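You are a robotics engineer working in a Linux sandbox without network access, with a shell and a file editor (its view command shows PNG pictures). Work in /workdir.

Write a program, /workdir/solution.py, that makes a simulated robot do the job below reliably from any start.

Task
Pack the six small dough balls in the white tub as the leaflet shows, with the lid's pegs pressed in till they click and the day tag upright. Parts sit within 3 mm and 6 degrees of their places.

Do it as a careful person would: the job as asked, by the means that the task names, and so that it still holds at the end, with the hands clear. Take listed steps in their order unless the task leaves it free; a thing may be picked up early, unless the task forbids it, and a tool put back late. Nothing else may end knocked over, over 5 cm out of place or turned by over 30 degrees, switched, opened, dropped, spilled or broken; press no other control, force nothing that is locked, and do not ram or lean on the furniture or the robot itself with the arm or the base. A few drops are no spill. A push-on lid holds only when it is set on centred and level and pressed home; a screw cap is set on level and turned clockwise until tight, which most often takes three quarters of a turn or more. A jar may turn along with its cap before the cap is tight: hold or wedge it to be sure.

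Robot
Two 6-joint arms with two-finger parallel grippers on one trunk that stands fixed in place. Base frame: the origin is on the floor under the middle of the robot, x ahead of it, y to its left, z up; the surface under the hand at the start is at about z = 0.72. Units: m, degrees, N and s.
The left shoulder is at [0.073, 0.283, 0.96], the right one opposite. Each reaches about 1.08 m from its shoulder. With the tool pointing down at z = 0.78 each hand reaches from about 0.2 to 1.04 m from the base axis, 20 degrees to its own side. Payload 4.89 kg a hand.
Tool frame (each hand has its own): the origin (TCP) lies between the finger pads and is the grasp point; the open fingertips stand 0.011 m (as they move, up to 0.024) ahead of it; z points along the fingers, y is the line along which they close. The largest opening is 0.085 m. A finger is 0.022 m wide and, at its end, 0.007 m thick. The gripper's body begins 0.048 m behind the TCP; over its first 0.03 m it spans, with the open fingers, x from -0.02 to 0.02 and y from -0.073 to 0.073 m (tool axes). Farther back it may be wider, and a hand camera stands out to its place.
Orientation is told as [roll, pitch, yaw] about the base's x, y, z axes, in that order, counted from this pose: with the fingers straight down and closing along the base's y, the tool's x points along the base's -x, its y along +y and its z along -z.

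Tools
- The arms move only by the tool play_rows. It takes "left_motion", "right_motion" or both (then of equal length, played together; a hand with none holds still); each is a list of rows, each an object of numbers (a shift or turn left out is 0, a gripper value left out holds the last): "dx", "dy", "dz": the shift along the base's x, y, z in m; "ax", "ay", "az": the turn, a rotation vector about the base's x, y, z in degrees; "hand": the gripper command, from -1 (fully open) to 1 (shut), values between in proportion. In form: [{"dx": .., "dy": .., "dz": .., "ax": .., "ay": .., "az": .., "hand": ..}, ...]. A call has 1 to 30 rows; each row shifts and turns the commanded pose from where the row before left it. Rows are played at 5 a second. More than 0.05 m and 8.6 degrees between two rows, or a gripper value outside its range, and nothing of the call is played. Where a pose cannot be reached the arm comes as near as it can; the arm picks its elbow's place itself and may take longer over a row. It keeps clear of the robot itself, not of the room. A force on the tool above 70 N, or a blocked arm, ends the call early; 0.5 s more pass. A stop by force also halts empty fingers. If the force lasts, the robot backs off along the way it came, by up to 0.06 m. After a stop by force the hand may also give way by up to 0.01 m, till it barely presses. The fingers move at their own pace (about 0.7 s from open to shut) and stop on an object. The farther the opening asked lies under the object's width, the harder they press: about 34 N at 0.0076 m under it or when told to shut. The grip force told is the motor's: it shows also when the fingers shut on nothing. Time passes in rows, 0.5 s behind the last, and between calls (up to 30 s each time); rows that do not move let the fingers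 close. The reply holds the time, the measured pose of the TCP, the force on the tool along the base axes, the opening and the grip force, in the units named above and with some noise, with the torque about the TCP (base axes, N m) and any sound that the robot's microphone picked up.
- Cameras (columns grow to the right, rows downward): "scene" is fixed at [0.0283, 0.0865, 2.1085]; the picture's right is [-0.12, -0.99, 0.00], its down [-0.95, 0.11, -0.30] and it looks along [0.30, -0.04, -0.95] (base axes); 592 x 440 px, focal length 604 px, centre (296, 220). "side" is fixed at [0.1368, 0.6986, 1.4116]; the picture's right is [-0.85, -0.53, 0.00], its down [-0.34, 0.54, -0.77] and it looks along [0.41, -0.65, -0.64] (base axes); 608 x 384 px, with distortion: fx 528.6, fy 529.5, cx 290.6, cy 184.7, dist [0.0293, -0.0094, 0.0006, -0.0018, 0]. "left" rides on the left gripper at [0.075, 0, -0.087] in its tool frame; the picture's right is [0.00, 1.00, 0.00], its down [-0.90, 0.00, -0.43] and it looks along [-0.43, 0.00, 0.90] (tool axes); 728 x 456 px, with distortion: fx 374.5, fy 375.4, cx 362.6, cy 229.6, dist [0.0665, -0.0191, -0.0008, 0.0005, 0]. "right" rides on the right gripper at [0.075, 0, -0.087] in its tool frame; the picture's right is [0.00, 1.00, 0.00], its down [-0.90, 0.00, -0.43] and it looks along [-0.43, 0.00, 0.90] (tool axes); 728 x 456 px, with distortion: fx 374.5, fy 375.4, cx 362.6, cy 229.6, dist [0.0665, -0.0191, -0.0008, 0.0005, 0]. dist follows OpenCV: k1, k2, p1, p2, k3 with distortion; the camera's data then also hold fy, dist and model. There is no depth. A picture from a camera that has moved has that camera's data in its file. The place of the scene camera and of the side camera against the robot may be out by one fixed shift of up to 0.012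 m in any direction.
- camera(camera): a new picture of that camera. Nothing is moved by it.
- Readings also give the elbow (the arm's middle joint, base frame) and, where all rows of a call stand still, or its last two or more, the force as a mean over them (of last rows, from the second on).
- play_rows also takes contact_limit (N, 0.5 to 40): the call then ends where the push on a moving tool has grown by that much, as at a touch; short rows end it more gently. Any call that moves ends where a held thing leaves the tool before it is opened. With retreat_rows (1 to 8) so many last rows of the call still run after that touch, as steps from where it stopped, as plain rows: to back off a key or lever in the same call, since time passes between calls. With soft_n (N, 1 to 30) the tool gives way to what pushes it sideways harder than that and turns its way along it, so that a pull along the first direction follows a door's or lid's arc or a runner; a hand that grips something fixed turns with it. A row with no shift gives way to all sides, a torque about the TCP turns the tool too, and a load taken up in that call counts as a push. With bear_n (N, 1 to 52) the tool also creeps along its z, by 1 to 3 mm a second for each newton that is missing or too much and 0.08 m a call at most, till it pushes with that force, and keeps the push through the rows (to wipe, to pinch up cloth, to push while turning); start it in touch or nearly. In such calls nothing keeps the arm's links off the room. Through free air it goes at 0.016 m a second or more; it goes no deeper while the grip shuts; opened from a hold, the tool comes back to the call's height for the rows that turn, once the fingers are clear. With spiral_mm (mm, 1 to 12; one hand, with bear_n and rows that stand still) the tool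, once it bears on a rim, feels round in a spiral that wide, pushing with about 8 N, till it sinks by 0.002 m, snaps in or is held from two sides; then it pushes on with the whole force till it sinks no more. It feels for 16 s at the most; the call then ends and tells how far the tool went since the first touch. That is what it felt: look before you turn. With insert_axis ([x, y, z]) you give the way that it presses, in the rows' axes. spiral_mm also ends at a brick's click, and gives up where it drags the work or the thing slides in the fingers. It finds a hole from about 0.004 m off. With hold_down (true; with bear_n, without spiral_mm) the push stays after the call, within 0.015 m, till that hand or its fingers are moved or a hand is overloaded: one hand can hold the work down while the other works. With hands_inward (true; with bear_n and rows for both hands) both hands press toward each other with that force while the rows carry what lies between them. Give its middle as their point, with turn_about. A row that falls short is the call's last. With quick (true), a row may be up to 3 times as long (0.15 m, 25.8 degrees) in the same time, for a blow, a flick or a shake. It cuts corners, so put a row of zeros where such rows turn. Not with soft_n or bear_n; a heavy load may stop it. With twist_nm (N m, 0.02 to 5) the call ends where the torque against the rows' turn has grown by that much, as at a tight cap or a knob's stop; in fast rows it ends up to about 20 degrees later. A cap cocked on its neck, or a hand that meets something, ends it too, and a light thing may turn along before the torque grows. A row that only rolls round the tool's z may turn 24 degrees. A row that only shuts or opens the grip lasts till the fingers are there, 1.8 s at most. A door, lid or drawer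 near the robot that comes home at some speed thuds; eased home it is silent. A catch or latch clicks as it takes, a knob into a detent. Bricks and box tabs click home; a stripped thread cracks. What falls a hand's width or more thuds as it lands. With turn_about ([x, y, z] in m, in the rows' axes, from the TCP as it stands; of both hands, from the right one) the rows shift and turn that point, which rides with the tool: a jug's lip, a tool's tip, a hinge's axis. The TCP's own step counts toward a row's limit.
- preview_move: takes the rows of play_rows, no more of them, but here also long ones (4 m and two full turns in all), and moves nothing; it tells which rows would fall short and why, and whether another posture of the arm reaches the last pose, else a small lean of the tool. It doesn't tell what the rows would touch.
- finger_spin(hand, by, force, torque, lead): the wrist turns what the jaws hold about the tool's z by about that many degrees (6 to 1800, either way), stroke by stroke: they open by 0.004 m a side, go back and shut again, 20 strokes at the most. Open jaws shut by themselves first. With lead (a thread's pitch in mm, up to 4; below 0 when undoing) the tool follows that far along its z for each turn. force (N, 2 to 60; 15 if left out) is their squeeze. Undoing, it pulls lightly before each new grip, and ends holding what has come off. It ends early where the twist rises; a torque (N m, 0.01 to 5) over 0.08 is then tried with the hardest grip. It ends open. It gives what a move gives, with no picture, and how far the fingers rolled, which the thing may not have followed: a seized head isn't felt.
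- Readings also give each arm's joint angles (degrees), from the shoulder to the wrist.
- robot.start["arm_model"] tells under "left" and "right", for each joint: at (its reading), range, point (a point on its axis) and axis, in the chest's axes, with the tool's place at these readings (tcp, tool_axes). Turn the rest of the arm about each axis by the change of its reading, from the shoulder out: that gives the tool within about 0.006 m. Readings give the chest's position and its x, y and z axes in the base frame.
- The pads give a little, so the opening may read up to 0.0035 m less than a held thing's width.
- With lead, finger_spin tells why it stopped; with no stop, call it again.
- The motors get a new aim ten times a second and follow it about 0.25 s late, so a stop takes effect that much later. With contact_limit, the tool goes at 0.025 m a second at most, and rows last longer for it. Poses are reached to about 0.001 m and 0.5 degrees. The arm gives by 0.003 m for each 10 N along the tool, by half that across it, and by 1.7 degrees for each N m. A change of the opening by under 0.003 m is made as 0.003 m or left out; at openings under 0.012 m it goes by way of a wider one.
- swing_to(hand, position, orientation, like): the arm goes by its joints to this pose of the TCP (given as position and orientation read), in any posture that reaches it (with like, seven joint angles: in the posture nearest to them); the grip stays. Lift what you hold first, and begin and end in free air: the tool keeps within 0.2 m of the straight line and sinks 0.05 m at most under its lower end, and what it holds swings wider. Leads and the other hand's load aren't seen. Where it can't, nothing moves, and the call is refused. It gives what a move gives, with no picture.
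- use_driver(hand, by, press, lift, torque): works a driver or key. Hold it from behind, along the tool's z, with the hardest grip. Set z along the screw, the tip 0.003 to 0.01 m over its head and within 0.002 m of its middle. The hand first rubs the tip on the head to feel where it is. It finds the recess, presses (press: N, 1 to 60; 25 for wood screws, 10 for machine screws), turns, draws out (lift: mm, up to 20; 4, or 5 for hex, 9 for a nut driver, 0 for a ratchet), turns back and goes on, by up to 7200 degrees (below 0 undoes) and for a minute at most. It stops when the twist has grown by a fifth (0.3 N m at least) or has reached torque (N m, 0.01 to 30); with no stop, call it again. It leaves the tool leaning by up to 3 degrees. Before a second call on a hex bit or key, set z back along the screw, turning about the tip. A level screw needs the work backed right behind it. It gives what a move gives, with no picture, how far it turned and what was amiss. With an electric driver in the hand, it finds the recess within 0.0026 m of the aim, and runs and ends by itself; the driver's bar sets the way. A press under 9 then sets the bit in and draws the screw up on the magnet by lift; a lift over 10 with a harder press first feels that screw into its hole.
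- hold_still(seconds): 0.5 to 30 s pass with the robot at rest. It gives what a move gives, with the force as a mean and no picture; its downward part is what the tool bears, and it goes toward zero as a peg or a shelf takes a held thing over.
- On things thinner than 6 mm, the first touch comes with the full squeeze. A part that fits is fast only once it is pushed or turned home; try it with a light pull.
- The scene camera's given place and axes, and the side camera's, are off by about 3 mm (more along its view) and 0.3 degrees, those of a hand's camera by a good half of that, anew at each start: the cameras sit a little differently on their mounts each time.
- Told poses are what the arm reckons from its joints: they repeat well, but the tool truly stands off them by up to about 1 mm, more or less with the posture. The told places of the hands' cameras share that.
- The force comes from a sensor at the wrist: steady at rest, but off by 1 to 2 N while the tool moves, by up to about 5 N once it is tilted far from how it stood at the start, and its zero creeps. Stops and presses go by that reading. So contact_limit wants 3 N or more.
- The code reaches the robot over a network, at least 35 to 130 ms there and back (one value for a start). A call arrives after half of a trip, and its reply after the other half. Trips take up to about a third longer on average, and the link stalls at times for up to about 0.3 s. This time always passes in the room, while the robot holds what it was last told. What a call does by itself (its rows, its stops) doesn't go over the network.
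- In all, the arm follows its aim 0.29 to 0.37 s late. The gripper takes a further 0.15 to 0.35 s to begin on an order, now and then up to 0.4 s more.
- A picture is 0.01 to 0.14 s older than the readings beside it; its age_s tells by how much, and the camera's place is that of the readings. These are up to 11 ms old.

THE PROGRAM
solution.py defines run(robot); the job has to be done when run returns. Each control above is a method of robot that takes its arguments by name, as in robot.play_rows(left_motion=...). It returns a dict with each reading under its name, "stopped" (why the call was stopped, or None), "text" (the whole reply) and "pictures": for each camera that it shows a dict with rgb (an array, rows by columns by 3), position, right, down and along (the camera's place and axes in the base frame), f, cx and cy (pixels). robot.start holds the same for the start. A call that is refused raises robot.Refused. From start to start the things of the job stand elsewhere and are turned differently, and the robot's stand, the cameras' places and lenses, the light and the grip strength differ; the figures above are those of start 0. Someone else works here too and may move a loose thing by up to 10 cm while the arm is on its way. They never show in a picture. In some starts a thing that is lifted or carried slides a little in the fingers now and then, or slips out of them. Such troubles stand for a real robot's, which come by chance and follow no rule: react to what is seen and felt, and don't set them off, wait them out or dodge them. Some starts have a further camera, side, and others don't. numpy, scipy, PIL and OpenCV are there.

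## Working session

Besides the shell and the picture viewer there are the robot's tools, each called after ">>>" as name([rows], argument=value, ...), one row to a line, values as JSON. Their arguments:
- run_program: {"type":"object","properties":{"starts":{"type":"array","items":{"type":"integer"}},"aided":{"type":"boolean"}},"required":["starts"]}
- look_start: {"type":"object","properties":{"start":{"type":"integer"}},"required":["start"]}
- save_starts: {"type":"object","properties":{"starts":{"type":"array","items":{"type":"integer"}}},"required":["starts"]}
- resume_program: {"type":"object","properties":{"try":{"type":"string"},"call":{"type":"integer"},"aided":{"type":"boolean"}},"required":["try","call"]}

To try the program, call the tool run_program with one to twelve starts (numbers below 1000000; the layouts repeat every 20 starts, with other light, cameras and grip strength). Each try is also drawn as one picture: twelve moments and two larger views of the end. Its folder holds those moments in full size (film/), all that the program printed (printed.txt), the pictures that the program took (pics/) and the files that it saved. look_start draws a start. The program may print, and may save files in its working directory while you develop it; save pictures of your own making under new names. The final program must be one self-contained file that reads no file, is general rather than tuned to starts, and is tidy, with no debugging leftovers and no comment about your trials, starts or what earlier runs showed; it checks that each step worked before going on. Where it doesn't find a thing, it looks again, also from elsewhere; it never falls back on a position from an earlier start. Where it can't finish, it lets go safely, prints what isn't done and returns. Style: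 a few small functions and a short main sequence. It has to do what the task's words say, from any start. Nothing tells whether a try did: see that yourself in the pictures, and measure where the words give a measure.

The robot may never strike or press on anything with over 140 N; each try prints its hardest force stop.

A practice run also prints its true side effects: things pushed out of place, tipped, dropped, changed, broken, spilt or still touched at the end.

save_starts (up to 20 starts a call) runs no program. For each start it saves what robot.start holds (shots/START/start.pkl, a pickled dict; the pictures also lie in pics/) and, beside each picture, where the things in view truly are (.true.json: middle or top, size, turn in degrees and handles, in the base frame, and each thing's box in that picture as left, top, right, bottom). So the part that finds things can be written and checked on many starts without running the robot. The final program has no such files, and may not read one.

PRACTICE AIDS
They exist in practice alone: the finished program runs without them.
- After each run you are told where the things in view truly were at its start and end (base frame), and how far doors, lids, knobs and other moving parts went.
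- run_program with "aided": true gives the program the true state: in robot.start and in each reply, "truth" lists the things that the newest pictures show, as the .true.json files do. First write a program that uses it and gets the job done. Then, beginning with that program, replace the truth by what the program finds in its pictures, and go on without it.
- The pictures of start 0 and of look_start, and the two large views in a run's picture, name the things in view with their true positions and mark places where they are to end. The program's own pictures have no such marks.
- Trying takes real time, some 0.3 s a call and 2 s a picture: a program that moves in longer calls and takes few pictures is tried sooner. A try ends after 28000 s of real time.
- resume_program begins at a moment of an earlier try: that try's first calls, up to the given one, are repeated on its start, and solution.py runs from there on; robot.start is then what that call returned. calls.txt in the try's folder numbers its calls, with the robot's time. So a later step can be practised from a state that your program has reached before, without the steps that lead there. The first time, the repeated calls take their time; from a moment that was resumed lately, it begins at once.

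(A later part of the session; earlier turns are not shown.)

```bash
cd /workdir && sed -n 331,700p src/4_job.py; cat src/5_debug.py
```

```text
def check_hold(arm, grip):
    if abs(arm.gap - grip.width) > 2.5 + 0.04 * grip.width or arm.reading("grip_force") < 0.6:
        log("    gap", arm.gap, grip.width, arm.reading("grip_force"))  #D
        raise Failed("it is not between the fingers")


def clear_of_all(job, part, hand, held):
    """The hand's pose, raised or lowered so that the part it holds passes over the tub."""
    shape, place = job.cover
    lowest = put(hand @ held, np.vstack(part.shape.solids))[:, 2].min()
    return raised(hand, put(job.tub @ place, np.vstack(shape.solids))[:, 2].max() + 20 - lowest)


def pick(job, part, T, grip):
    """Take the part up. Returns its pose in the hand."""
    arm, shape = job.arm, socketed(part) if tilt_of(T) < 8 else part.shape
    arm.travel(T @ grip.hand @ pose(z=50))
    view = arm.look()
    job.leave_out([view], shape)
    free = (Y, YAW) if bounds(shape)[1][0] > 100 else (X, Y)
    seen = fit([view], shape, T, free, 10, grip.hand)
    log("  last look", numbers(inv(T @ grip.hand) @ seen @ grip.hand).round(2), round(match(view, shape, seen), 2), shows_there(view, shape, seen), truth(shape, seen))  #D
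    if not shows_there(view, shape, seen):
        raise Failed("it is not where it was")
    hand = seen @ grip.hand
    arm.grip(grip.wide)
    if arm.feel(hand @ pose(z=20), hand, 5) > 3:
        job.fixtures += [put(arm.pose, solid[solid[:, 2] < 0]) for solid in gripper(grip.wide)[::3]]
        raise Failed("something is in the fingers' way")
    arm.grip(grip.tight)
    log("  gripped", arm.gap, arm.reading("grip_force"), arm.reading("force"))  #D
    check_hold(arm, grip)
    arm.took = arm.aim
    offset = numbers(inv(hand) @ arm.pose)
    held = inv(grip.hand @ pose(offset[X], 0, offset[Z]))
    arm.go(raised(arm.aim, 20), step=8)
    arm.go(clear_of_all(job, part, arm.aim, held), step=20)
    check_hold(arm, grip)
    return held


def in_hand(arm, part, held, side_view, doubt=2.5):
    """The part's pose in the hand, measured afresh where it has slid by more than the doubt."""
    view = arm.look()
    T, corners = view.hand @ held, np.vstack(part.shape.solids)
    nearer = [s for s in gripper(arm.gap) if s[:, 1].mean() * put(inv(view.hand), side_view.T[:3, 3])[1] > 0]
    side_view.hide(nearer, view.hand, margin=3)
    free = (X, Z) if part is DOUGH_BALL else (X, Z, PITCH)
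    seen = fit([view, side_view], part.shape, T, free, 16, inv(held) @ pose(z=-15))
    slide = norm(put(seen, corners) - put(T, corners), axis=1).max()
    log("  in hand", round(slide, 1), (inv(view.hand) @ np.r_[middle(part.shape, seen) - middle(part.shape, T), 0])[:3].round(1), numbers(inv(view.hand) @ seen @ inv(held))[4].round(1), [round(match(v, part.shape, seen), 2) for v in (view, side_view)], inhand(arm, part.shape, held))  #D
    return inv(view.hand) @ seen if slide > doubt else held


def look_from_the_side(job, point):
    arm = job.other
    poses = ([viewpoint(point, 195, azimuth * arm.sign, 55, lean=lean)]
             for azimuth, lean in ((-45, 30), (-60, 30), (-75, 30), (-90, 30), (-110, 25)))
    for T, in filter(arm.reaches, poses):
        arm.travel(T)
        view = arm.look()
        arm.go(arm.home)
        return view


def hand_over(job, part, grip, held):
    """Pass the part to the other hand. Returns that hand's grip and the part's pose in it."""
    giver, taker = job.arm, job.other
    for _, T, hand, new in handovers(job, part, held, giver)[:8]:
        if giver.reaches([hand]):
            giver.travel(hand)
            if taker.reaches([T @ new.hand @ pose(z=70), T @ new.hand]):
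                break
    else:
        raise Failed("the hands can't meet")
    taker.travel(T @ new.hand @ pose(z=70))
    view = taker.look()
    check_hold(giver, grip)
    twin = inv(hand @ held) @ T
    T = giver.pose @ in_hand(giver, part, held, view, 0) @ twin
    taker.grip(new.wide + 4)
    if taker.feel(T @ new.hand @ pose(z=25), T @ new.hand, 5) > 3:
        taker.move(taker.aim @ pose(z=60))
        raise Failed("the other hand can't get at it")
    taker.grip(new.tight)
    check_hold(taker, new)
    taker.took = pose(*giver.took[:3, 3], yaw_of(taker.aim))
    giver.grip(grip.loose + 4)
    giver.took = None
    giver.go(giver.aim @ pose(z=60), step=12)
    job.use(taker)
    return new, inv(new.hand)


def press(arm):
    """Push a peg on till it clicks."""
    for _ in range(14):
        arm.move(raised(arm.aim, -2))
        log("    press", round(arm.pose[2, 3], 1), arm.reading("force"))  #D
        if "heard: snap" in arm.reply["text"] or arm.reading("force")[2] > 45:
            break
    arm.move(arm.pose)


def put_in(job, part, place, grip, held):
    """Carry the part to its place, lower it in and let go."""
    arm = job.arm
    _, seat = seat_for(job, part, place, grip, job.heights())
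    for doubt in (2.5, 0, 0):
        arm.go(clear_of_all(job, part, job.tub @ seat @ inv(held), held))
        check_hold(arm, grip)
        if side_view := look_from_the_side(job, middle(part.shape, arm.pose @ held)):
            held = in_hand(arm, part, held, side_view, doubt)
        if part is not TUB_LID:
            view = arm.look()
            view.hide(part.shape.solids, view.hand @ held, margin=8)
            track_tub(job, view)
        goal = job.tub @ seat @ inv(held)
        arm.go(clear_of_all(job, part, goal, held), raised(goal, part.entry + 5), step=15)
        left = arm.feel(raised(goal, part.entry), raised(goal, 0.5 if part is DOUGH_BALL else -1), part.touch)
        check_hold(arm, grip)
        if left < (12.5 if part is LOCKING_PEG else 3.5):
            if part is LOCKING_PEG:
                press(arm)
            arm.grip(grip.loose)
            arm.took = None
            arm.move(raised(arm.aim, 45), step=10)
            return
    raise Failed("it doesn't go in")


def let_go(job):
    """Set down what a hand still holds, where it was taken from, and draw the hands back."""
    for arm in (job.other, job.arm):
        if arm.took is not None and arm.gap > max(arm.opening, 2) + 0.3:
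            arm.move(*route(arm.aim, raised(arm.took, 60)))
            arm.feel(raised(arm.took, 25), arm.took, 4)
        arm.took = None
        if arm.aim is not arm.home:
            arm.grip(min(max(arm.opening, arm.gap + 8), 85))
            arm.move(arm.aim @ pose(z=50), step=15)


def sits(part, T, place):
    """Whether a part's pose is that of its place."""
    off = norm(middle(part.shape, T) - middle(part.shape, place))
    turn = min(norm(turn_of(inv(place @ twin) @ T)) for twin in twins(part.shape)) if part.shape.period else tilt_of(T)
    log("  SITS?", put(inv(place), middle(part.shape, T)) - bounds(part.shape)[0], round(turn, 1)) if off < 20 else None  #D
    return off < 2.8 and turn < 6


def do_step(job):
    """Bring the next part to its place, and see that it sits there."""
    part, near = job.todo[0][0], None
    for attempt in range(6):
        T = find(job, part, near)
        free = [number for number, (p, _) in enumerate(job.todo) if p is part]
        number = min(free, key=lambda n: min(apart(job.tub @ job.todo[n][1], T), 25))
        place = job.todo[number][1]
        if sits(part, T, job.tub @ place):
            job.seated.append(job.todo.pop(number))
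            if part is TUB_LID:
                job.cover = LID, inv(job.tub) @ pose(*T[:2, 3], TABLE + place[2, 3], yaw_of(T))
            return
        grip, T = plan(job, part, T, place)
        try:
            held = pick(job, part, T, grip)
            if not any(grip is g for g in part.grips):
                grip, held = hand_over(job, part, grip, held)
            put_in(job, part, place, grip, held)
            near = (job.tub @ place)[:2, 3]
            job.loose.insert(0, (part, job.tub @ place))
        except Failed as trouble:
            print(f"{part.shape.name}: {trouble}; looking again")
            log("FAILED", trouble, numbers(job.arm.pose).round(), job.arm.reply["clock"])  #D
            let_go(job)
            near = job.arm.pose[:2, 3]
            if "tub" in str(trouble):
                find_tub(job, job.tub[:2, 3])
            survey(job, part, near)
    raise Failed(f"the {part.shape.name} doesn't get to its place")


def run(robot):
    job = Job(robot)
    try:
        find_tub(job)
        calibrate_cameras(job)
        while job.todo:
            log("STEP", job.todo[0][0].shape.name, job.arm.reply["clock"])  #D
            do_step(job)
        print("The tub is packed.")
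    except (Failed, robot.Refused) as trouble:
        print(f"Stopped: {trouble}. Not in place:", ", ".join(part.shape.name for part, _ in job.todo))
        let_go(job)
    for arm in job.arms:
        arm.park()


np.set_printoptions(suppress=True, precision=2, linewidth=200)
TRUTH = []
def log(*a):
    with open("log.txt", "a") as f: print(*a, file=f)
def nearest(shape, T):
    c = middle(shape, T); key = {"tub": "dough tub"}.get(shape.name, shape.name)
    ts = [t for t in TRUTH if key in t["name"]]
    return (min(ts, key=lambda t: norm(np.array(t["centre"]) * 1000 - c)), c) if ts else (None, c)
def truth(shape, T):
    t, c = nearest(shape, T)
    return "" if t is None else f"| true-seen {(np.array(t['centre']) * 1000 - c).round(1)} yaw {wrap(t['yaw'] - yaw_of(T), shape.period or 1):.0f} tilt {t['tilt']}"
def inhand(arm, shape, held):
    t, c = nearest(shape, arm.pose @ held)
    return "" if t is None else f"gap {arm.gap:.1f} true offset in hand {((np.array(t['centre']) * 1000 - c) @ arm.pose[:3, :3]).round(1)} tilt {t['tilt']}"
```

>>> run_program(starts=[2,9], aided=true)

```text
start 2: the program ran to its end; ended at 319 s after 188 calls; force stops 0; side effects: none; picture: runs/009_start2/film.png
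truly, at the start (base frame, m): white dough tub middle [0.465, -0.004, 0.746], turned -86.0 degrees; long divider middle [0.332, 0.014, 0.743], turned -86.0 degrees; short divider middle [0.296, 0.012, 0.743], turned -86.0 degrees; short divider middle [0.261, 0.01, 0.743], turned -86.0 degrees; small dough ball middle [0.275, 0.29, 0.741], turned 122.0 degrees; small dough ball middle [0.317, 0.222, 0.741], turned 172.0 degrees; small dough ball middle [0.343, 0.332, 0.741], turned -138.0 degrees; small dough ball middle [0.385, 0.264, 0.741], turned -88.0 degrees; small dough ball middle [0.411, 0.374, 0.741], turned -38.0 degrees; small dough ball middle [0.453, 0.306, 0.741], turned 12.0 degrees; blue tub lid middle [0.434, -0.247, 0.736], turned -3.0 degrees; yellow day tag middle [0.239, -0.233, 0.748], turned -87.0 degrees; red locking peg middle [0.234, -0.136, 0.741], turned 93.0 degrees; red locking peg middle [0.236, -0.179, 0.741], turned 93.0 degrees; leaflet middle [0.733, 0.096, 0.841], turned -97.0 degrees; oiled steel tray middle [0.364, 0.298, 0.724], turned -58.0 degrees
truly, at the end (base frame, m): white dough tub middle [0.465, -0.003, 0.746], turned -86.0 degrees; long divider middle [0.309, 0.126, 0.722], turned -170.0 degrees; short divider middle [0.296, 0.012, 0.743], turned -86.0 degrees; short divider middle [0.26, 0.01, 0.743], turned -86.0 degrees; small dough ball middle [0.275, 0.29, 0.741], turned 122.0 degrees; small dough ball middle [0.317, 0.222, 0.741], turned 172.0 degrees; small dough ball middle [0.343, 0.332, 0.741], turned -138.0 degrees; small dough ball middle [0.385, 0.264, 0.741], turned -88.0 degrees; small dough ball middle [0.411, 0.374, 0.741], turned -38.0 degrees; small dough ball middle [0.453, 0.306, 0.741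], turned 12.0 degrees; blue tub lid middle [0.434, -0.247, 0.736], turned -3.0 degrees; yellow day tag middle [0.239, -0.233, 0.748], turned -87.0 degrees; red locking peg middle [0.234, -0.136, 0.741], turned 93.0 degrees; red locking peg middle [0.236, -0.179, 0.741], turned 93.0 degrees; brown takeaway box back wall middle [0.49, -0.588, 0.721], turned to -0.0 degrees (shut 90.0, open 0.0); brown takeaway box left back ear middle [0.367, -0.589, 0.721], turned to 0.0 degrees (shut 90.0, open 0.0)
truly, parts that move: brown takeaway box back wall turns from 90 (shut) to 0 (open) degrees: -0 at the start, -0 to -0 on the way, -0 at the end; brown takeaway box left back ear turns from 90 (shut) to 0 (open) degrees: 0 at the start, 0 to 0 on the way, 0 at the end
long divider: it doesn't go in; looking again
long divider: the tub is not where it was; looking again
long divider: it is not between the fingers; looking again
Stopped: no hand can get at the long divider. Not in place: long divider, short divider, short divider, dough ball, dough ball, dough ball, dough ball, dough ball, dough ball, lid, peg, peg, day tag

start 9: the program ran to its end; ended at 949 s after 586 calls; force stops 0; side effects: db short1 is still touched; picture: runs/009_start9/film.png
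truly, at the start (base frame, m): white dough tub middle [0.446, -0.13, 0.746], turned -86.0 degrees; long divider middle [0.317, -0.134, 0.743], turned -86.0 degrees; short divider middle [0.281, -0.136, 0.743], turned -86.0 degrees; short divider middle [0.245, -0.139, 0.743], turned -86.0 degrees; small dough ball middle [0.305, 0.174, 0.741], turned 104.0 degrees; small dough ball middle [0.325, 0.096, 0.741], turned 154.0 degrees; small dough ball middle [0.383, 0.193, 0.741], turned -156.0 degrees; small dough ball middle [0.402, 0.115, 0.741], turned -106.0 degrees; small dough ball middle [0.461, 0.212, 0.741], turned -56.0 degrees; small dough ball middle [0.48, 0.134, 0.741], turned -6.0 degrees; blue tub lid middle [0.447, -0.386, 0.736], turned -2.0 degrees; yellow day tag middle [0.238, -0.379, 0.748], turned -96.0 degrees; red locking peg middle [0.248, -0.282, 0.741], turned 84.0 degrees; red locking peg middle [0.243, -0.325, 0.741], turned 84.0 degrees; oiled steel tray middle [0.393, 0.154, 0.724], turned -76.0 degrees; leaflet middle [0.731, -0.13, 0.841], turned -85.0 degrees
truly, at the end (base frame, m): white dough tub middle [0.443, -0.13, 0.746], turned -86.0 degrees; long divider middle [0.452, -0.13, 0.741], turned -86.0 degrees; short divider middle [0.455, -0.166, 0.741], turned -176.0 degrees; short divider middle [0.195, -0.148, 0.783], turned 1.0 degrees; small dough ball middle [0.305, 0.174, 0.741], turned 104.0 degrees; small dough ball middle [0.325, 0.096, 0.741], turned 154.0 degrees; small dough ball middle [0.383, 0.193, 0.741], turned -156.0 degrees; small dough ball middle [0.402, 0.115, 0.741], turned -106.0 degrees; small dough ball middle [0.461, 0.212, 0.741], turned -56.0 degrees; small dough ball middle [0.48, 0.134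, 0.741], turned -6.0 degrees; blue tub lid middle [0.447, -0.386, 0.736], turned -2.0 degrees; yellow day tag middle [0.238, -0.379, 0.748], turned -96.0 degrees; red locking peg middle [0.248, -0.282, 0.741], turned 84.0 degrees; red locking peg middle [0.243, -0.325, 0.741], turned 84.0 degrees; red seal ring middle [0.495, 0.575, 0.724], turned 90.0 degrees; brown takeaway box left lid wing middle [0.378, -0.632, 0.721], turned to 0.0 degrees (shut 90.0, open 0.0)
truly, parts that move: brown takeaway box left lid wing turns from 90 (shut) to 0 (open) degrees: 0 at the start, 0 to 0 on the way, 0 at the end; brown takeaway box lid turns from 90 (shut) to 0 (open) degrees: 0 at the start, 0 to 0 on the way, 0 at the end; brown takeaway box lid flap turns from 90 (shut) to 0 (open) degrees: 0 at the start, 0 to 0 on the way, 0 at the end
long divider: the tub is not where it was; looking again
short divider: it doesn't go in; looking again
short divider: it doesn't go in; looking again
short divider: it doesn't go in; looking again
short divider: something is in the fingers' way; looking again
short divider: it doesn't go in; looking again
Stopped: the short divider doesn't get to its place. Not in place: short divider, short divider, dough ball, dough ball, dough ball, dough ball, dough ball, dough ball, lid, peg, peg, day tag
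```

```bash
cd /workdir && cut -c1-260 runs/009_start2/log.txt
```

```text
  upright tub [(np.float64(0.76), 471, -12, -86), (np.float64(0.33), 874, 159, -97), (np.float64(0.25), 473, -45, -86), (np.float64(0.22), 867, 106, -97), (np.float64(0.18), 394, -399, 0), (np.float64(0.16), 359, -434, -90)]
  upright tub [(np.float64(0.88), 475, -4, -86), (np.float64(0.88), 475, -4, -86), (np.float64(0.22), 474, 12, -86), (np.float64(0.17), 477, -40, -86)]
calibrated left [ 0.21  0.95  4.26 -0.16 -0.04 -0.04] [473.79  -3.95 720.   -86.28   0.     0.  ]
calibrated right [-0.02 -1.33  0.46 -0.26  0.02 -0.  ] [473.72  -4.25 720.   -86.13   0.     0.  ]
STEP long divider 65.2
  upright long divider [(np.float64(0.93), 331, 3, -86), (np.float64(0.33), 329, 32, -86), (np.float64(0.26), 332, -17, -86), (np.float64(0.21), 294, 7, -86), (np.float64(0.2), 297, -33, -86)]
  upright lid [(np.float64(0.79), 435, -247, -3), (np.float64(0.77), 435, -247, -3), (np.float64(0.75), 435, -247, -3), (np.float64(0.21), 451, -248, -3)]
  upright long divider [(np.float64(0.61), 332, 14, -86), (np.float64(0.21), 335, 15, -88)]
  upright short divider [(np.float64(0.65), 260, 9, -86), (np.float64(0.65), 260, 9, -86), (np.float64(0.62), 296, 12, -86), (np.float64(0.62), 296, 12, -86), (np.float64(0.16), 257, 58, -86), (np.float64(0.15), 295, 33, -86), (np.float64(0.15), 294, 37, -86)]
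  upright dough ball [(np.float64(0.63), 316, 222, 0), (np.float64(0.61), 451, 306, 0), (np.float64(0.56), 384, 264, 0), (np.float64(0.48), 409, 374, 0), (np.float64(0.44), 274, 290, 0), (np.float64(0.42), 341, 332, 0)]
  upright peg []
  upright day tag []
  fallen long divider []
  inspect long divider [331.9  14.1 725.8 -86.    0.    0.2] [0.75, 0.42] | true-seen [ 0.1 -0.1  0.2] yaw 0 tilt 0
  options right 34 [(11, [0, 0, 38, 0, 0, 0]), (15, [-15, 0, 38, 0, 0, 0]), (15, [15, 0, 38, 0, 0, 0])]
  last look [-0.   -0.33  0.    0.02  0.    0.  ] 0.44 True | true-seen [-0.1  0.   0. ] yaw 0 tilt 0
    felt [332.1  15.3 763.8  94.    0.    0.1] [-0.   1.3 -0.6] [ 0.7  0.6 -0.3]
  gripped 4.0 35.1 [0.7 0.8 0. ]
  in hand 0.4 [-0.2 -0.  -0. ] 0.1 [0.25, 0.65] gap 4.0 true offset in hand [0.3 0.3 0.1] tilt 0
  tub [-0.7   0.21  0.03] 0.41
    ! right stopped in row 13 (right hand): the force on the tool changed by as much as was asked; the commanded pose now lies on the row's line, as far along as the tool got [] [473.5  -1.6 784.3  94.   -0.6   0.1] [0.2 0.6 0. ] 4.0
    felt [473.5  -1.6 784.3  94.   -0.6   0.1] [-0.3  0.6 23.5] [0.2 0.6 0. ]
  in hand 24.2 [-0.6  0.   1.1] -12.2 [0.23, 0.76] gap 4.0 true offset in hand [-0.3 -0.4  1.1] tilt 12
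  tub [-0.12 -0.08  0.07] 0.4
    ! right stopped in row 10 (right hand): the force on the tool changed by as much as was asked; the commanded pose now lies on the row's line, as far along as the tool got [] [473.4   2.7 790.6  94.   12.4  -0.1] [ 1.2 -0.3  0.8] 4.0
    felt [473.4   2.7 790.6  94.   12.4  -0.1] [ 0.   0.1 31.8] [ 1.2 -0.3  0.8]
  in hand 16.1 [ 0.1 -0.   0.1] -8.5 [0.26, 0.55] gap 4.0 true offset in hand [0.5 0.  0.9] tilt 8
  tub [-0.22 -0.14 -0.18] 0.33
    ! right stopped in row 9 (right hand): the force on the tool changed by as much as was asked; the commanded pose now lies on the row's line, as far along as the tool got [] [472.7   5.2 791.   93.8  20.6  -0.1] [ 2.3  0.4 -0.5] 4.0
    felt [472.7   5.2 791.   93.8  20.6  -0.1] [-0.4 -0.2 33.4] [ 2.3  0.4 -0.5]
FAILED it doesn't go in [473.   5. 791.  94.  21.  -0.] 151.8
    ! right stopped in row 7 (right hand): the force on the tool changed by as much as was asked; the commanded pose now lies on the row's line, as far along as the tool got [] [334.   12.7 805.5  93.9   0.4   0.1] [ 0.7  0.6 -0.9] 4.0
    felt [334.   12.7 805.5  93.9   0.4   0.1] [ 0.1  1.1 41.1] [ 0.7  0.6 -0.9]
  upright lid [(np.float64(0.81), 435, -247, -3), (np.float64(0.81), 435, -247, -3), (np.float64(0.81), 435, -247, -3), (np.float64(0.24), 451, -248, -3)]
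  upright long divider [(np.float64(0.19), 434, -174, -3)]
  upright short divider [(np.float64(0.49), 260, 9, -86), (np.float64(0.48), 260, 9, -86)]
  upright dough ball [(np.float64(0.69), 384, 264, 0), (np.float64(0.63), 451, 307, 0), (np.float64(0.45), 273, 290, 0), (np.float64(0.38), 409, 373, 0), (np.float64(0.35), 342, 332, 0)]
  upright peg []
  upright day tag []
  fallen long divider [(np.float64(0.5), 316, 7, 741, -86, 0, 85), (np.float64(0.5), 316, 7, 740, -86, 0, 86), (np.float64(0.5), 316, 7, 741, -86, 0, 85)]
  inspect long divider [333.1   8.1 739.7 -86.1   0.1  91.1] [0.26, 0.72] | true-seen [0.9 0.1 0.6] yaw 0 tilt 90
  options right 40 [(120, [-90, 18, 17, 180, 0, 90]), (121, [-20, 18, 17, 180, 0, 90]), (122, [20, 18, 17, 180, 0, 90])]
  last look [ 0.   -0.87 -0.   -0.07  0.    0.  ] 0.73 True | true-seen [0.1 0.  0.6] yaw 0 tilt 90
    felt [309.9  96.8 757.6  94.    0.1  -1.2] [-0.6  0.   0.6] [0.7 0.4 0.5]
  gripped 33.8 39.0 [0.6 0.3 0.6]
  in hand 1.0 [0.2 0.  0.8] 0.1 [0.69, 0.0] gap 33.8 true offset in hand [0.5 0.3 0.6] tilt 44
    felt [471.1  13.6 885.2   0.5   0.2 -45.1] [ 0.4 -0.2 -0.8] [ 0.1  1.2 -1.7]
  in hand 1.4 [-1.4  0.  -0.1] -0.1 [0.11, 0.68] gap 4.0 true offset in hand [0.  0.2 0.7] tilt 0
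  tub [-5.94  0.12 -0.16] 0.24
FAILED the tub is not where it was [474.  -3. 829. -86.   0.  -0.] 226.6
    ! left stopped in row 4 (left hand): the force on the tool changed by as much as was asked; the commanded pose now lies on the row's line, as far along as the tool got [] [311.9  96.6 809.1   0.4   0.1  -0. ] [ 0.5 -0.3 -0.1] 4.0
    felt [311.9  96.6 809.1   0.4   0.1  -0. ] [ 1.1 -0.1 52.1] [ 0.5 -0.3 -0.1]
  upright tub [(np.float64(0.93), 474, -2, -86), (np.float64(0.93), 474, -2, -86)]
  upright lid [(np.float64(0.72), 434, -247, -3), (np.float64(0.71), 434, -247, -3), (np.float64(0.16), 451, -247, -3), (np.float64(0.16), 293, 171, -170)]
  upright long divider [(np.float64(0.36), 259, 14, -86), (np.float64(0.36), 300, -23, -85), (np.float64(0.33), 300, -23, -85), (np.float64(0.19), 296, 21, -85)]
  upright short divider [(np.float64(0.64), 260, 10, -86), (np.float64(0.64), 260, 10, -86), (np.float64(0.54), 296, 12, -86), (np.float64(0.5), 296, 12, -86), (np.float64(0.31), 293, 56, -86)]
  upright dough ball [(np.float64(0.76), 451, 306, 0), (np.float64(0.72), 384, 264, 0), (np.float64(0.72), 384, 264, 0), (np.float64(0.71), 451, 306, 0), (np.float64(0.69), 342, 332, 0), (np.float64(0.62), 316, 222, 0), (np.float64(0.62), 316, 222, 0), (np.flo
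  upright peg [(np.float64(0.75), 236, -179, 0), (np.float64(0.48), 233, -136, 0)]
  upright day tag []
  fallen long divider [(np.float64(0.83), 311, 114, 727, 10, 1, -102), (np.float64(0.8), 311, 114, 727, 10, 1, -102), (np.float64(0.79), 311, 114, 727, 10, 1, -102)]
  inspect long divider [313.7  97.4 728.   10.2   0.9 -93. ] [0.78, 0.73] | true-seen [ 0.3 -0.1 -1.1] yaw -0 tilt 98
  options left 6 [(136, [-45, 22, 17, 0, 0, -90]), (151, [-45, 22, 17, 180, 0, 90]), (166, [90, 22, 17, 0, 0, -90])]
  last look [-0.   -0.08  0.    0.    0.    0.  ] 0.56 True | true-seen [ 0.3 -0.2 -1.1] yaw -0 tilt 98
    felt [ 354.8  123.2  748.8 -169.7   -1.     2.8] [-0.3 -0.2  0.2] [0.3 0.1 0.1]
    ! left stopped in row 1 (left hand): the held thing left the tool; the commanded pose is now the measured one [] [ 354.7  123.2  748.5 -169.7   -1.     2.7] [ 0.4  0.  -0.1] 0.0
  gripped 0.0 31.7 [ 0.5  0.1 -0.3]
    gap 0.0 34.0 31.7
FAILED it is not between the fingers [ 355.  123.  749. -170.   -1.    3.] 284.6
  upright lid [(np.float64(0.58), 434, -247, -3)]
  upright long divider [(np.float64(0.36), 294, 34, -86), (np.float64(0.35), 294, 34, -86), (np.float64(0.34), 298, -23, -86), (np.float64(0.33), 298, -23, -86), (np.float64(0.16), 296, 8, -86), (np.float64(0.15), 292, 61, -86)]
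  upright short divider [(np.float64(0.57), 296, 12, -86), (np.float64(0.56), 296, 12, -86), (np.float64(0.21), 292, 59, -86), (np.float64(0.19), 294, 28, -86), (np.float64(0.19), 296, 0, -86), (np.float64(0.18), 297, -12, -86), (np.float64(0.16), 627, 48, -15
  upright dough ball [(np.float64(0.84), 384, 264, 0), (np.float64(0.84), 384, 264, 0), (np.float64(0.75), 451, 306, 0), (np.float64(0.74), 316, 222, 0), (np.float64(0.74), 316, 222, 0), (np.float64(0.74), 342, 332, 0), (np.float64(0.71), 342, 332, 0), (np.flo
  upright peg []
  upright day tag []
  fallen long divider [(np.float64(0.78), 308, 126, 723, 10, 0, -97), (np.float64(0.77), 309, 126, 722, 10, 0, -96), (np.float64(0.77), 309, 126, 722, 10, 0, -96)]
  inspect long divider [311.4 109.1 721.6   9.5   0.3 -86.8] [0.77, 0.78] | true-seen [ 0.4  0.1 -0.6] yaw 1 tilt 90
  options left 0 []
  options right 0 []
```

```bash
cd /workdir && cut -c1-240 runs/009_start9/log.txt | head -150
```

```text
  upright tub [(np.float64(0.78), 449, -138, -86), (np.float64(0.34), 854, -42, -86), (np.float64(0.19), 389, -546, 0), (np.float64(0.19), 452, -177, -86), (np.float64(0.16), 446, -95, -86), (np.float64(0.16), 260, -1, -90)]
  upright tub [(np.float64(0.52), 455, -130, -86), (np.float64(0.51), 455, -130, -86), (np.float64(0.16), 457, -160, -86)]
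calibrated left [-0.63  0.31 -3.41 -0.16  0.18  0.27] [ 455.42 -130.41  720.    -85.45    0.      0.  ]
calibrated right [ 0.3  -0.51  2.3   0.    0.18  0.08] [ 454.89 -129.67  720.    -85.59    0.      0.  ]
STEP long divider 66.2
  upright long divider [(np.float64(0.94), 313, -147, -86), (np.float64(0.69), 279, -182, -86), (np.float64(0.67), 316, -194, -86), (np.float64(0.37), 312, -128, -86), (np.float64(0.32), 310, -105, -86), (np.float64(0.29), 315, -167, -86), 
  upright lid [(np.float64(0.64), 448, -385, -2), (np.float64(0.64), 448, -385, -2), (np.float64(0.64), 448, -385, -2), (np.float64(0.18), 464, -386, -2)]
  upright long divider []
  upright short divider [(np.float64(0.78), 281, -136, -86), (np.float64(0.7), 244, -139, -86), (np.float64(0.37), 319, -168, -86), (np.float64(0.37), 319, -168, -86), (np.float64(0.28), 316, -135, -86), (np.float64(0.28), 314, -100, -86), 
  upright dough ball [(np.float64(0.77), 479, 134, 0), (np.float64(0.76), 479, 134, 0), (np.float64(0.71), 479, 134, 0), (np.float64(0.45), 401, 115, 0), (np.float64(0.45), 401, 115, 0), (np.float64(0.42), 325, 96, 0), (np.float64(0.36), 30
  upright peg [(np.float64(0.68), 243, -325, 0), (np.float64(0.57), 243, -325, 0), (np.float64(0.4), 248, -282, 0), (np.float64(0.39), 248, -282, 0)]
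  upright day tag [(np.float64(0.23), 237, -379, -96), (np.float64(0.23), 237, -379, -96), (np.float64(0.18), 239, -347, -91)]
  fallen long divider [(np.float64(0.59), 319, -134, 743, -86, 0, 11), (np.float64(0.51), 319, -134, 742, 94, 0, -9), (np.float64(0.44), 319, -134, 742, 94, 0, -9)]
  inspect long divider [ 325.2 -132.7  727.3  -86.2   -0.1   15.8] [0.31, 0.34] | true-seen [-3.6 -1.  -0.6] yaw 0 tilt 0
  options right 42 [(49, [55, 0, 38, 0, 0, 0]), (50, [15, 0, 38, 0, 0, 0]), (50, [0, 0, 38, 0, 0, 0])]
  last look [ 0.   -0.1   0.    0.06  0.    0.  ] 0.29 True | true-seen [-3.7 -1.  -0.7] yaw 0 tilt 0
    felt [311.7 -78.6 766.1  93.7   0.2 -15.8] [ 0.5 -0.1  2. ] [-0.2 -0.3  0.5]
  gripped 5.5 30.2 [-0.7 -0.7  4. ]
  in hand 3.9 [-1.3 -0.   3.1] 0.3 [0.29, 0.36] gap 4.1 true offset in hand [-0.8 -0.5  0.4] tilt 0
  tub [ 0.66 -0.23 -0.16] 0.87
    ! right stopped in row 5 (right hand): the force on the tool changed by as much as was asked; the commanded pose now lies on the row's line, as far along as the tool got [] [451.9 -71.  809.2  94.2  -0.3  -0.2] [-0.5  0.  -0.5] 4.1
    felt [451.9 -71.  809.2  94.2  -0.3  -0.2] [ 1.3  3.5 48. ] [-0.5  0.  -0.5]
  in hand 13.5 [ 0.3  0.  -4.6] -4.7 [0.3, 0.33] gap 4.1 true offset in hand [ 1.3 -0.4 -7.4] tilt 5
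  tub [-0.07  0.36  0.08] 0.8
    felt [450.7 -72.8 764.1  94.3   4.6   0.1] [-0. -0.  3.] [-0.3 -0.2  4.4]
  inspect long divider [ 473.2 -125.   691.4  -85.6   -0.1   -4.2] [0.32, 0.11] | true-seen [-19.4  -5.2  32.7] yaw -0 tilt 0
  upright lid [(np.float64(0.77), 447, -386, -2), (np.float64(0.76), 447, -386, 178), (np.float64(0.16), 514, -388, -2)]
  upright long divider [(np.float64(0.39), 454, -129, -86), (np.float64(0.34), 454, -129, -86), (np.float64(0.21), 455, -143, -86), (np.float64(0.21), 455, -143, -86)]
  upright dough ball [(np.float64(0.56), 460, 212, 0), (np.float64(0.52), 382, 192, 0), (np.float64(0.49), 402, 115, 0), (np.float64(0.42), 479, 135, 0), (np.float64(0.41), 479, 135, 0), (np.float64(0.18), 538, -527, 0)]
  upright peg []
  upright day tag []
  fallen long divider [(np.float64(0.33), 657, -246, 781, -36, 38, -27), (np.float64(0.25), 615, -242, 823, -32, 39, -25), (np.float64(0.22), 621, -243, 792, 142, -45, 32)]
  inspect long divider [ 638.8 -231.3  747.3  -37.8   35.2  -32.9] [0.04, 0.02] | true-seen [-196.   99.  -18.] yaw -48 tilt 0
  upright long divider [(np.float64(0.43), 451, -167, -85), (np.float64(0.33), 448, -127, -86), (np.float64(0.26), 443, -66, -86), (np.float64(0.25), 449, -147, -85), (np.float64(0.23), 455, -214, -85), (np.float64(0.21), 446, -106, -86), (
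  upright lid [(np.float64(0.8), 447, -386, -2), (np.float64(0.8), 447, -386, -2), (np.float64(0.16), 486, -387, -2)]
  upright long divider [(np.float64(0.4), 454, -130, -86), (np.float64(0.39), 454, -130, -86), (np.float64(0.21), 454, -124, -86), (np.float64(0.21), 456, -148, -86), (np.float64(0.17), 457, -170, -86)]
  upright dough ball [(np.float64(0.38), 460, 211, 0), (np.float64(0.38), 402, 115, 0), (np.float64(0.37), 479, 135, 0)]
  upright peg []
  upright day tag []
  fallen long divider [(np.float64(0.27), 654, -229, 775, -3, 34, 84), (np.float64(0.27), 654, -228, 776, -3, 34, 83), (np.float64(0.25), 654, -228, 776, -4, 34, 83)]
  upright long divider [(np.float64(0.37), 454, -130, -86), (np.float64(0.37), 454, -130, -86), (np.float64(0.23), 455, -135, -86)]
  upright short divider [(np.float64(0.31), 452, -98, -86), (np.float64(0.25), 457, -162, -86), (np.float64(0.24), 454, -135, -86), (np.float64(0.23), 453, -112, -86), (np.float64(0.21), 455, -140, -86), (np.float64(0.21), 456, -159, -86)]
  upright dough ball [(np.float64(0.56), 382, 192, 0), (np.float64(0.55), 402, 115, 0), (np.float64(0.5), 479, 134, 0), (np.float64(0.39), 460, 211, 0), (np.float64(0.17), 537, -526, 0)]
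  upright peg []
  upright day tag []
  fallen long divider [(np.float64(0.62), 596, -227, 822, 136, -41, 26), (np.float64(0.3), 647, -245, 781, -33, 32, 157), (np.float64(0.25), 641, -245, 786, -33, 33, -24)]
  inspect long divider [ 609.8 -229.5  834.4  -43.6   43.   156.8] [0.06, 0.02] | true-seen [-142.5   97.   -82. ] yaw -42 tilt 0
  upright long divider [(np.float64(0.23), 454, -127, -85), (np.float64(0.18), 455, -132, -85), (np.float64(0.15), 457, -147, -85), (np.float64(0.15), 457, -153, -85)]
  upright short divider [(np.float64(0.24), 452, -97, -86), (np.float64(0.2), 455, -135, -86), (np.float64(0.2), 452, -97, -86), (np.float64(0.19), 455, -140, -86), (np.float64(0.19), 453, -116, -86), (np.float64(0.18), 457, -160, -86)]
  upright dough ball [(np.float64(0.42), 480, 134, 0), (np.float64(0.42), 480, 134, 0), (np.float64(0.36), 460, 212, 0), (np.float64(0.36), 460, 212, 0), (np.float64(0.36), 402, 115, 0), (np.float64(0.35), 402, 115, 0)]
  upright peg []
  upright day tag []
  fallen long divider [(np.float64(0.17), 618, -24, 808, 176, -42, -98), (np.float64(0.16), 618, -24, 808, 176, -42, -98), (np.float64(0.16), 636, -28, 793, 176, -43, -82)]
  upright lid [(np.float64(0.87), 447, -386, -2), (np.float64(0.86), 447, -386, -2)]
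  upright long divider [(np.float64(0.24), 454, -133, -86), (np.float64(0.22), 454, -134, -86), (np.float64(0.21), 452, -111, -86), (np.float64(0.19), 456, -154, -86), (np.float64(0.17), 457, -174, -86), (np.float64(0.17), 459, -192, -86)]
  upright short divider [(np.float64(0.27), 456, -162, -86), (np.float64(0.27), 452, -102, -86), (np.float64(0.25), 456, -162, -86), (np.float64(0.24), 455, -146, -86), (np.float64(0.23), 455, -140, -86), (np.float64(0.16), 458, -190, -86)]
  upright dough ball []
  upright peg []
  upright day tag []
  fallen long divider [(np.float64(0.15), 635, -235, 795, -146, -35, -17), (np.float64(0.12), 616, -256, 801, 3, 30, -91), (np.float64(0.12), 620, -255, 797, 1, 30, -92)]
  upright long divider [(np.float64(0.34), 295, -171, -85), (np.float64(0.26), 454, -136, -86)]
  upright short divider [(np.float64(0.75), 253, -138, -86), (np.float64(0.59), 290, -136, -86), (np.float64(0.54), 290, -136, -86), (np.float64(0.47), 457, -168, -85), (np.float64(0.21), 252, -118, -86), (np.float64(0.21), 252, -116, -86),
  upright dough ball [(np.float64(0.39), 382, 193, 0), (np.float64(0.39), 382, 193, 0), (np.float64(0.37), 479, 134, 0), (np.float64(0.33), 459, 211, 0), (np.float64(0.33), 459, 211, 0), (np.float64(0.3), 324, 96, 0), (np.float64(0.3), 324,
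  upright peg [(np.float64(0.4), 248, -283, 0)]
  upright day tag []
  fallen long divider [(np.float64(0.32), 475, -142, 712, 98, -6, -68), (np.float64(0.29), 440, -136, 765, 93, 0, -60), (np.float64(0.19), 454, -117, 740, -85, 1, -179)]
  inspect long divider [ 465.9 -124.3  703.2  -85.2    0.9 -108.7] [0.36, 0.1] | true-seen [-27.   -7.2  43.2] yaw -1 tilt 0
  upright lid [(np.float64(0.82), 448, -385, -2), (np.float64(0.82), 448, -385, -2), (np.float64(0.82), 448, -385, -2), (np.float64(0.82), 448, -385, -2), (np.float64(0.82), 448, -385, -2), (np.float64(0.82), 448, -385, -2)]
  upright long divider [(np.float64(0.22), 291, -100, -89)]
  upright short divider [(np.float64(0.64), 290, -136, -86), (np.float64(0.59), 290, -136, -86), (np.float64(0.56), 253, -138, -86), (np.float64(0.21), 254, -151, -86), (np.float64(0.18), 288, -119, -86), (np.float64(0.15), 292, -174, -86)]
  upright dough ball []
  upright peg [(np.float64(0.55), 243, -325, 0), (np.float64(0.55), 243, -325, 0), (np.float64(0.41), 247, -282, 0), (np.float64(0.34), 247, -282, 0)]
  upright day tag [(np.float64(0.79), 237, -379, -96), (np.float64(0.72), 237, -379, -96), (np.float64(0.18), 240, -353, -95), (np.float64(0.17), 240, -354, -95)]
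  fallen long divider [(np.float64(0.5), 451, -133, 746, -88, -3, 1), (np.float64(0.33), 435, -116, 769, -100, -20, 4), (np.float64(0.25), 431, -111, 775, 76, 25, -5)]
  inspect long divider [ 455.  -134.5  723.9  -85.7    0.2    0.7] [0.78, 0.55] | true-seen [0.2 4.6 0.1] yaw -0 tilt 0
  SITS? [ 4.76 -1.18  2.  ] 0.0
  options right 40 [(15, [0, 0, 38, 0, 0, 0]), (18, [0, 0, 38, 0, 0, 0]), (20, [15, 0, 38, 0, 0, 0])]
  last look [-0.   -0.81  0.    0.16  0.    0.  ] 0.63 True | true-seen [-0.1  5.  -2. ] yaw -0 tilt 0
    felt [ 455.7 -134.7  764.8   94.1   -0.1    0.3] [0.6 0.3 0.4] [ 0.1 -0.2 -0.2]
  gripped 4.1000000000000005 28.8 [0.5 0.1 0. ]
  in hand 4.8 [ 4.2 -0.   0.6] 0.7 [0.27, 0.36] gap 4.1 true offset in hand [ 5.5  0.2 -2.3] tilt 0
  tub [-5.45 -0.17  0.17] 0.35
    ! right stopped in row 12 (right hand): the force on the tool changed by as much as was asked; the commanded pose now lies on the row's line, as far along as the tool got [] [ 456.  -128.3  788.4   94.5   -1.4    0.1] [ 0.5 -0.4  1.4] 4
    felt [ 456.  -128.3  788.4   94.5   -1.4    0.1] [ 1.2  0.7 27.4] [ 0.5 -0.4  1.4]
  in hand 23.1 [ 0.1 -0.   0.7] -11.9 [0.26, 0.33] gap 4.1 true offset in hand [ 1.7 -0.6 -2.2] tilt 12
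  tub [-36.62  -0.13   0.04] 0.19
FAILED the tub is not where it was [ 454. -130.  829.   94.   -0.    0.] 310.8
    ! right stopped in row 9 (right hand): the force on the tool changed by as much as was asked; the commanded pose now lies on the row's line, as far along as the tool got [] [ 454.1 -135.1  789.5   94.6    0.5    0.2] [ 0.9 -0.5  0.1] 4.
    felt [ 454.1 -135.1  789.5   94.6    0.5    0.2] [-0.8 -0.2 25.1] [ 0.9 -0.5  0.1]
  upright tub [(np.float64(0.9), 455, -130, -86), (np.float64(0.9), 455, -130, -86), (np.float64(0.17), 457, -162, -86), (np.float64(0.17), 452, -97, -86), (np.float64(0.16), 457, -164, -86)]
  upright long divider []
  upright short divider [(np.float64(0.19), 458, -161, -87), (np.float64(0.19), 458, -161, -87), (np.float64(0.16), 457, -134, -87), (np.float64(0.15), 455, -96, -87)]
  upright dough ball [(np.float64(0.65), 460, 211, 0), (np.float64(0.46), 402, 115, 0), (np.float64(0.39), 479, 135, 0), (np.float64(0.3), 382, 192, 0), (np.float64(0.29), 382, 192, 0), (np.float64(0.22), 537, -526, 0)]
  upright peg []
  fallen long divider [(np.float64(0.34), 618, -233, 806, -37, 28, -23), (np.float64(0.34), 602, -228, 818, 145, -29, -158), (np.float64(0.27), 612, -243, 825, -31, 39, -24)]
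  inspect long divider [ 624.6 -240.8  831.7  144.3  -31.  -157.4] [0.01, 0.01] | true-seen [-160.2  111.4  -54.3] yaw -49 tilt 13
  upright long divider []
  upright short divider [(np.float64(0.24), 459, -163, -87), (np.float64(0.18), 459, -163, -87), (np.float64(0.18), 455, -96, -87)]
  upright dough ball [(np.float64(0.68), 460, 212, 0), (np.float64(0.41), 479, 134, 0), (np.float64(0.41), 479, 135, 0), (np.float64(0.37), 402, 115, 0), (np.float64(0.28), 382, 192, 0)]
  upright peg []
  fallen long divider [(np.float64(0.34), 644, -245, 793, -34, 38, -26), (np.float64(0.34), 653, -246, 785, -35, 38, -27), (np.float64(0.18), 617, -233, 795, -45, 42, -24)]
  inspect long divider [ 655.7 -240.4  792.4  140.3  -31.5 -151.2] [0.01, 0.0] | true-seen [-190.5  111.7  -15.6] yaw -45 tilt 13
  upright long divider [(np.float64(0.67), 288, -181, -86), (np.float64(0.57), 455, -147, -88), (np.float64(0.31), 454, -133, -88), (np.float64(0.3), 457, -221, -88), (np.float64(0.26), 454, -110, -88), (np.float64(0.23), 455, -173, -88), (
  upright long divider []
  upright short divider [(np.float64(0.69), 253, -138, -86), (np.float64(0.69), 253, -138, -86), (np.float64(0.65), 290, -136, -86), (np.float64(0.65), 290, -136, -86), (np.float64(0.18), 288, -112, -86), (np.float64(0.18), 288, -112, -86),
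  upright dough ball [(np.float64(0.51), 382, 193, 0), (np.float64(0.48), 459, 212, 0), (np.float64(0.33), 401, 115, 0), (np.float64(0.32), 324, 96, 0)]
  upright peg [(np.float64(0.56), 248, -282, 0), (np.float64(0.54), 248, -282, 0), (np.float64(0.39), 243, -325, 0), (np.float64(0.39), 243, -325, 0)]
  fallen long divider [(np.float64(0.59), 453, -130, 765, 95, -13, -1), (np.float64(0.58), 453, -130, 765, -85, 13, 1), (np.float64(0.58), 453, -130, 765, 95, -13, -1)]
  inspect long divider [ 453.3 -127.   747.8   95.1  -12.8   -1.2] [0.69, 0.7] | true-seen [ 0.7  0.8 -0.4] yaw -0 tilt 13
  options right 40 [(29, [0, 0, 38, 0, 0, 0]), (30, [0, 0, 38, 0, 0, 0]), (33, [15, 0, 38, 0, 0, 0])]
  last look [-0.   -0.32  0.   -0.04  0.   -0.  ] 0.32 True | true-seen [ 0.4  0.8 -0.4] yaw -0 tilt 13
    felt [ 453.4 -135.8  786.5   95.4  -12.5   -1.1] [-0.2 -0.3  1.2] [ 0.4 -0.5 -0.1]
  gripped 4.1000000000000005 29.1 [ 0.4 -0.5  0. ]
  in hand 3.2 [-0.1  0.   2.5] 0.4 [0.26, 0.46] gap 4.1 true offset in hand [0.5 0.5 0.1] tilt 0
  tub [ 0.12 -0.06 -0.02] 0.54
    felt [ 454.6 -131.2  764.1   94.6    0.    -0.3] [ 0.  -0.7  4. ] [1.2 0.8 5.6]
  in hand 0.8 [-0.2  0.  -0.5] 0.2 [0.26, 0.3] gap 4.1 true offset in hand [ 0.3 -0.2 -2.4] tilt 0
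  tub [-1.02 -0.14  0.2 ] 0.5
    felt [ 454.1 -128.9  763.9   94.6   -0.1    0. ] [-0.2  0.5  3.3] [ 0.  -1.5  3.7]
  inspect long divider [ 453.8 -128.7  724.3  -85.4   -0.1    1. ] [0.46, 0.41] | true-seen [ 0.5 -0.3 -0.3] yaw 0 tilt 0
  SITS? [-0.96 -1.22  2.  ] 0.1
STEP short divider 461.3
  inspect short divider [ 289.3 -135.9  725.9  -86.1    0.2    0.1] [0.67, 0.66] | true-seen [ 0.7 -0.   0.1] yaw 0 tilt 0
  options right 28 [(14, [20, 0, 38, 0, 0, 0]), (18, [35, 0, 38, 0, 0, 0]), (20, [-20, 0, 38, 0, 0, 0])]
  last look [-0.   -0.64  0.   -0.01  0.    0.  ] 0.87 True | true-seen [ 0.1 -0.1  0. ] yaw 0 tilt 0
    felt [ 288.9 -114.7  766.6   93.8    0.4   -0.1] [0.4 1.2 2.2] [ 0.1 -0.2  0.5]
  gripped 4.1000000000000005 29.2 [-0.1 -0.2  0.7]
  in hand 2.2 [ 1.3 -0.   1.4] -0.2 [0.28, 0.57] gap 4.1 true offset in hand [0.8 0.1 0. ] tilt 0
  tub [-0.13 -0.42  0.06] 0.95
    felt [ 478.3 -163.1  766.7    4.6    0.2   -0. ] [0.4 0.5 3.1] [ 0.5 -0.5 -0.4]
  inspect short divider [ 456.6 -165.3  724.6    4.6    0.1   -0.5] [0.26, 0.29] | true-seen [ 1.4  0.1 -0.6] yaw 0 tilt 0
  inspect short divider [ 253.5 -138.1  725.8  -86.3   -0.1    0.1] [0.62, 0.57] | true-seen [0.6 0.  0.2] yaw 0 tilt 0
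  options right 28 [(26, [49, 0, 38, 0, 0, 0]), (27, [35, 0, 38, 0, 0, 0]), (27, [20, 0, 38, 0, 0, 0])]
  last look [ 0.    0.16 -0.    0.02  0.    0.  ] 0.86 True | true-seen [0.8 0.2 0. ] yaw 0 tilt 0
    felt [250.9 -89.2 767.3  93.9   0.    0.1] [0.9 0.1 2.9] [ 0.3 -0.5  0.2]
  gripped 4.1000000000000005 29.3 [ 0.2 -0.2  0.2]
  in hand 2.2 [ 1.4 -0.   1.3] 0.3 [0.3, 0.71] gap 4.1 true offset in hand [ 0.2  0.1 -0.4] tilt 0
  tub [-0.13 -0.12 -0.03] 0.97
    ! right stopped in row 10 (right hand): the force on the tool changed by as much as was asked; the commanded pose now lies on the row's line, as far along as the tool got [] [ 506.6 -160.4  799.4    4.7    0.    -0.2] [ 0.4 -0.1  1.9] 4
    felt [ 506.6 -160.4  799.4    4.7    0.    -0.2] [ 1.   0.9 35.1] [ 0.4 -0.1  1.9]
  in hand 2.3 [1.4 0.  1.2] 0.4 [0.31, 0.8] gap 4.1 true offset in hand [ 0.3 -0.3 -0.1] tilt 0
  tub [ 0.05  0.04 -0.05] 0.92
    ! right stopped in row 8 (right hand): the force on the tool changed by as much as was asked; the commanded pose now lies on the row's line, as far along as the tool got [] [ 505.  -161.9  800.8    4.1    0.     0.1] [0.4 0.3 1.3] 4.1
    felt [ 505.  -161.9  800.8    4.1    0.     0.1] [ 1.  -0.4 37.4] [0.4 0.3 1.3]
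  in hand 10.4 [-0.1 -0.   4. ] 5.1 [0.27, 0.53] gap 4.1 true offset in hand [-0.9  0.5  3.2] tilt 5
  tub [ 0.04 -0.01  0.06] 0.96
    ! right stopped in row 8 (right hand): the force on the tool changed by as much as was asked; the commanded pose now lies on the row's line, as far along as the tool got [] [ 502.5 -161.5  801.7    4.7   -5.6   -0.1] [3.  0.7 2.1] 4.1
    felt [ 502.5 -161.5  801.7    4.7   -5.6   -0.1] [ 0.3  0.1 38.1] [3.  0.7 2.1]
FAILED it doesn't go in [ 502. -162.  802.    5.   -6.   -0.] 583.0
    ! right stopped in row 4 (right hand): the force on the tool changed by as much as was asked; the commanded pose now lies on the row's line, as far along as the tool got [] [249.6 -89.4 782.7  93.8   0.   -0.1] [-0.2  0.1  0.2] 4.1
```

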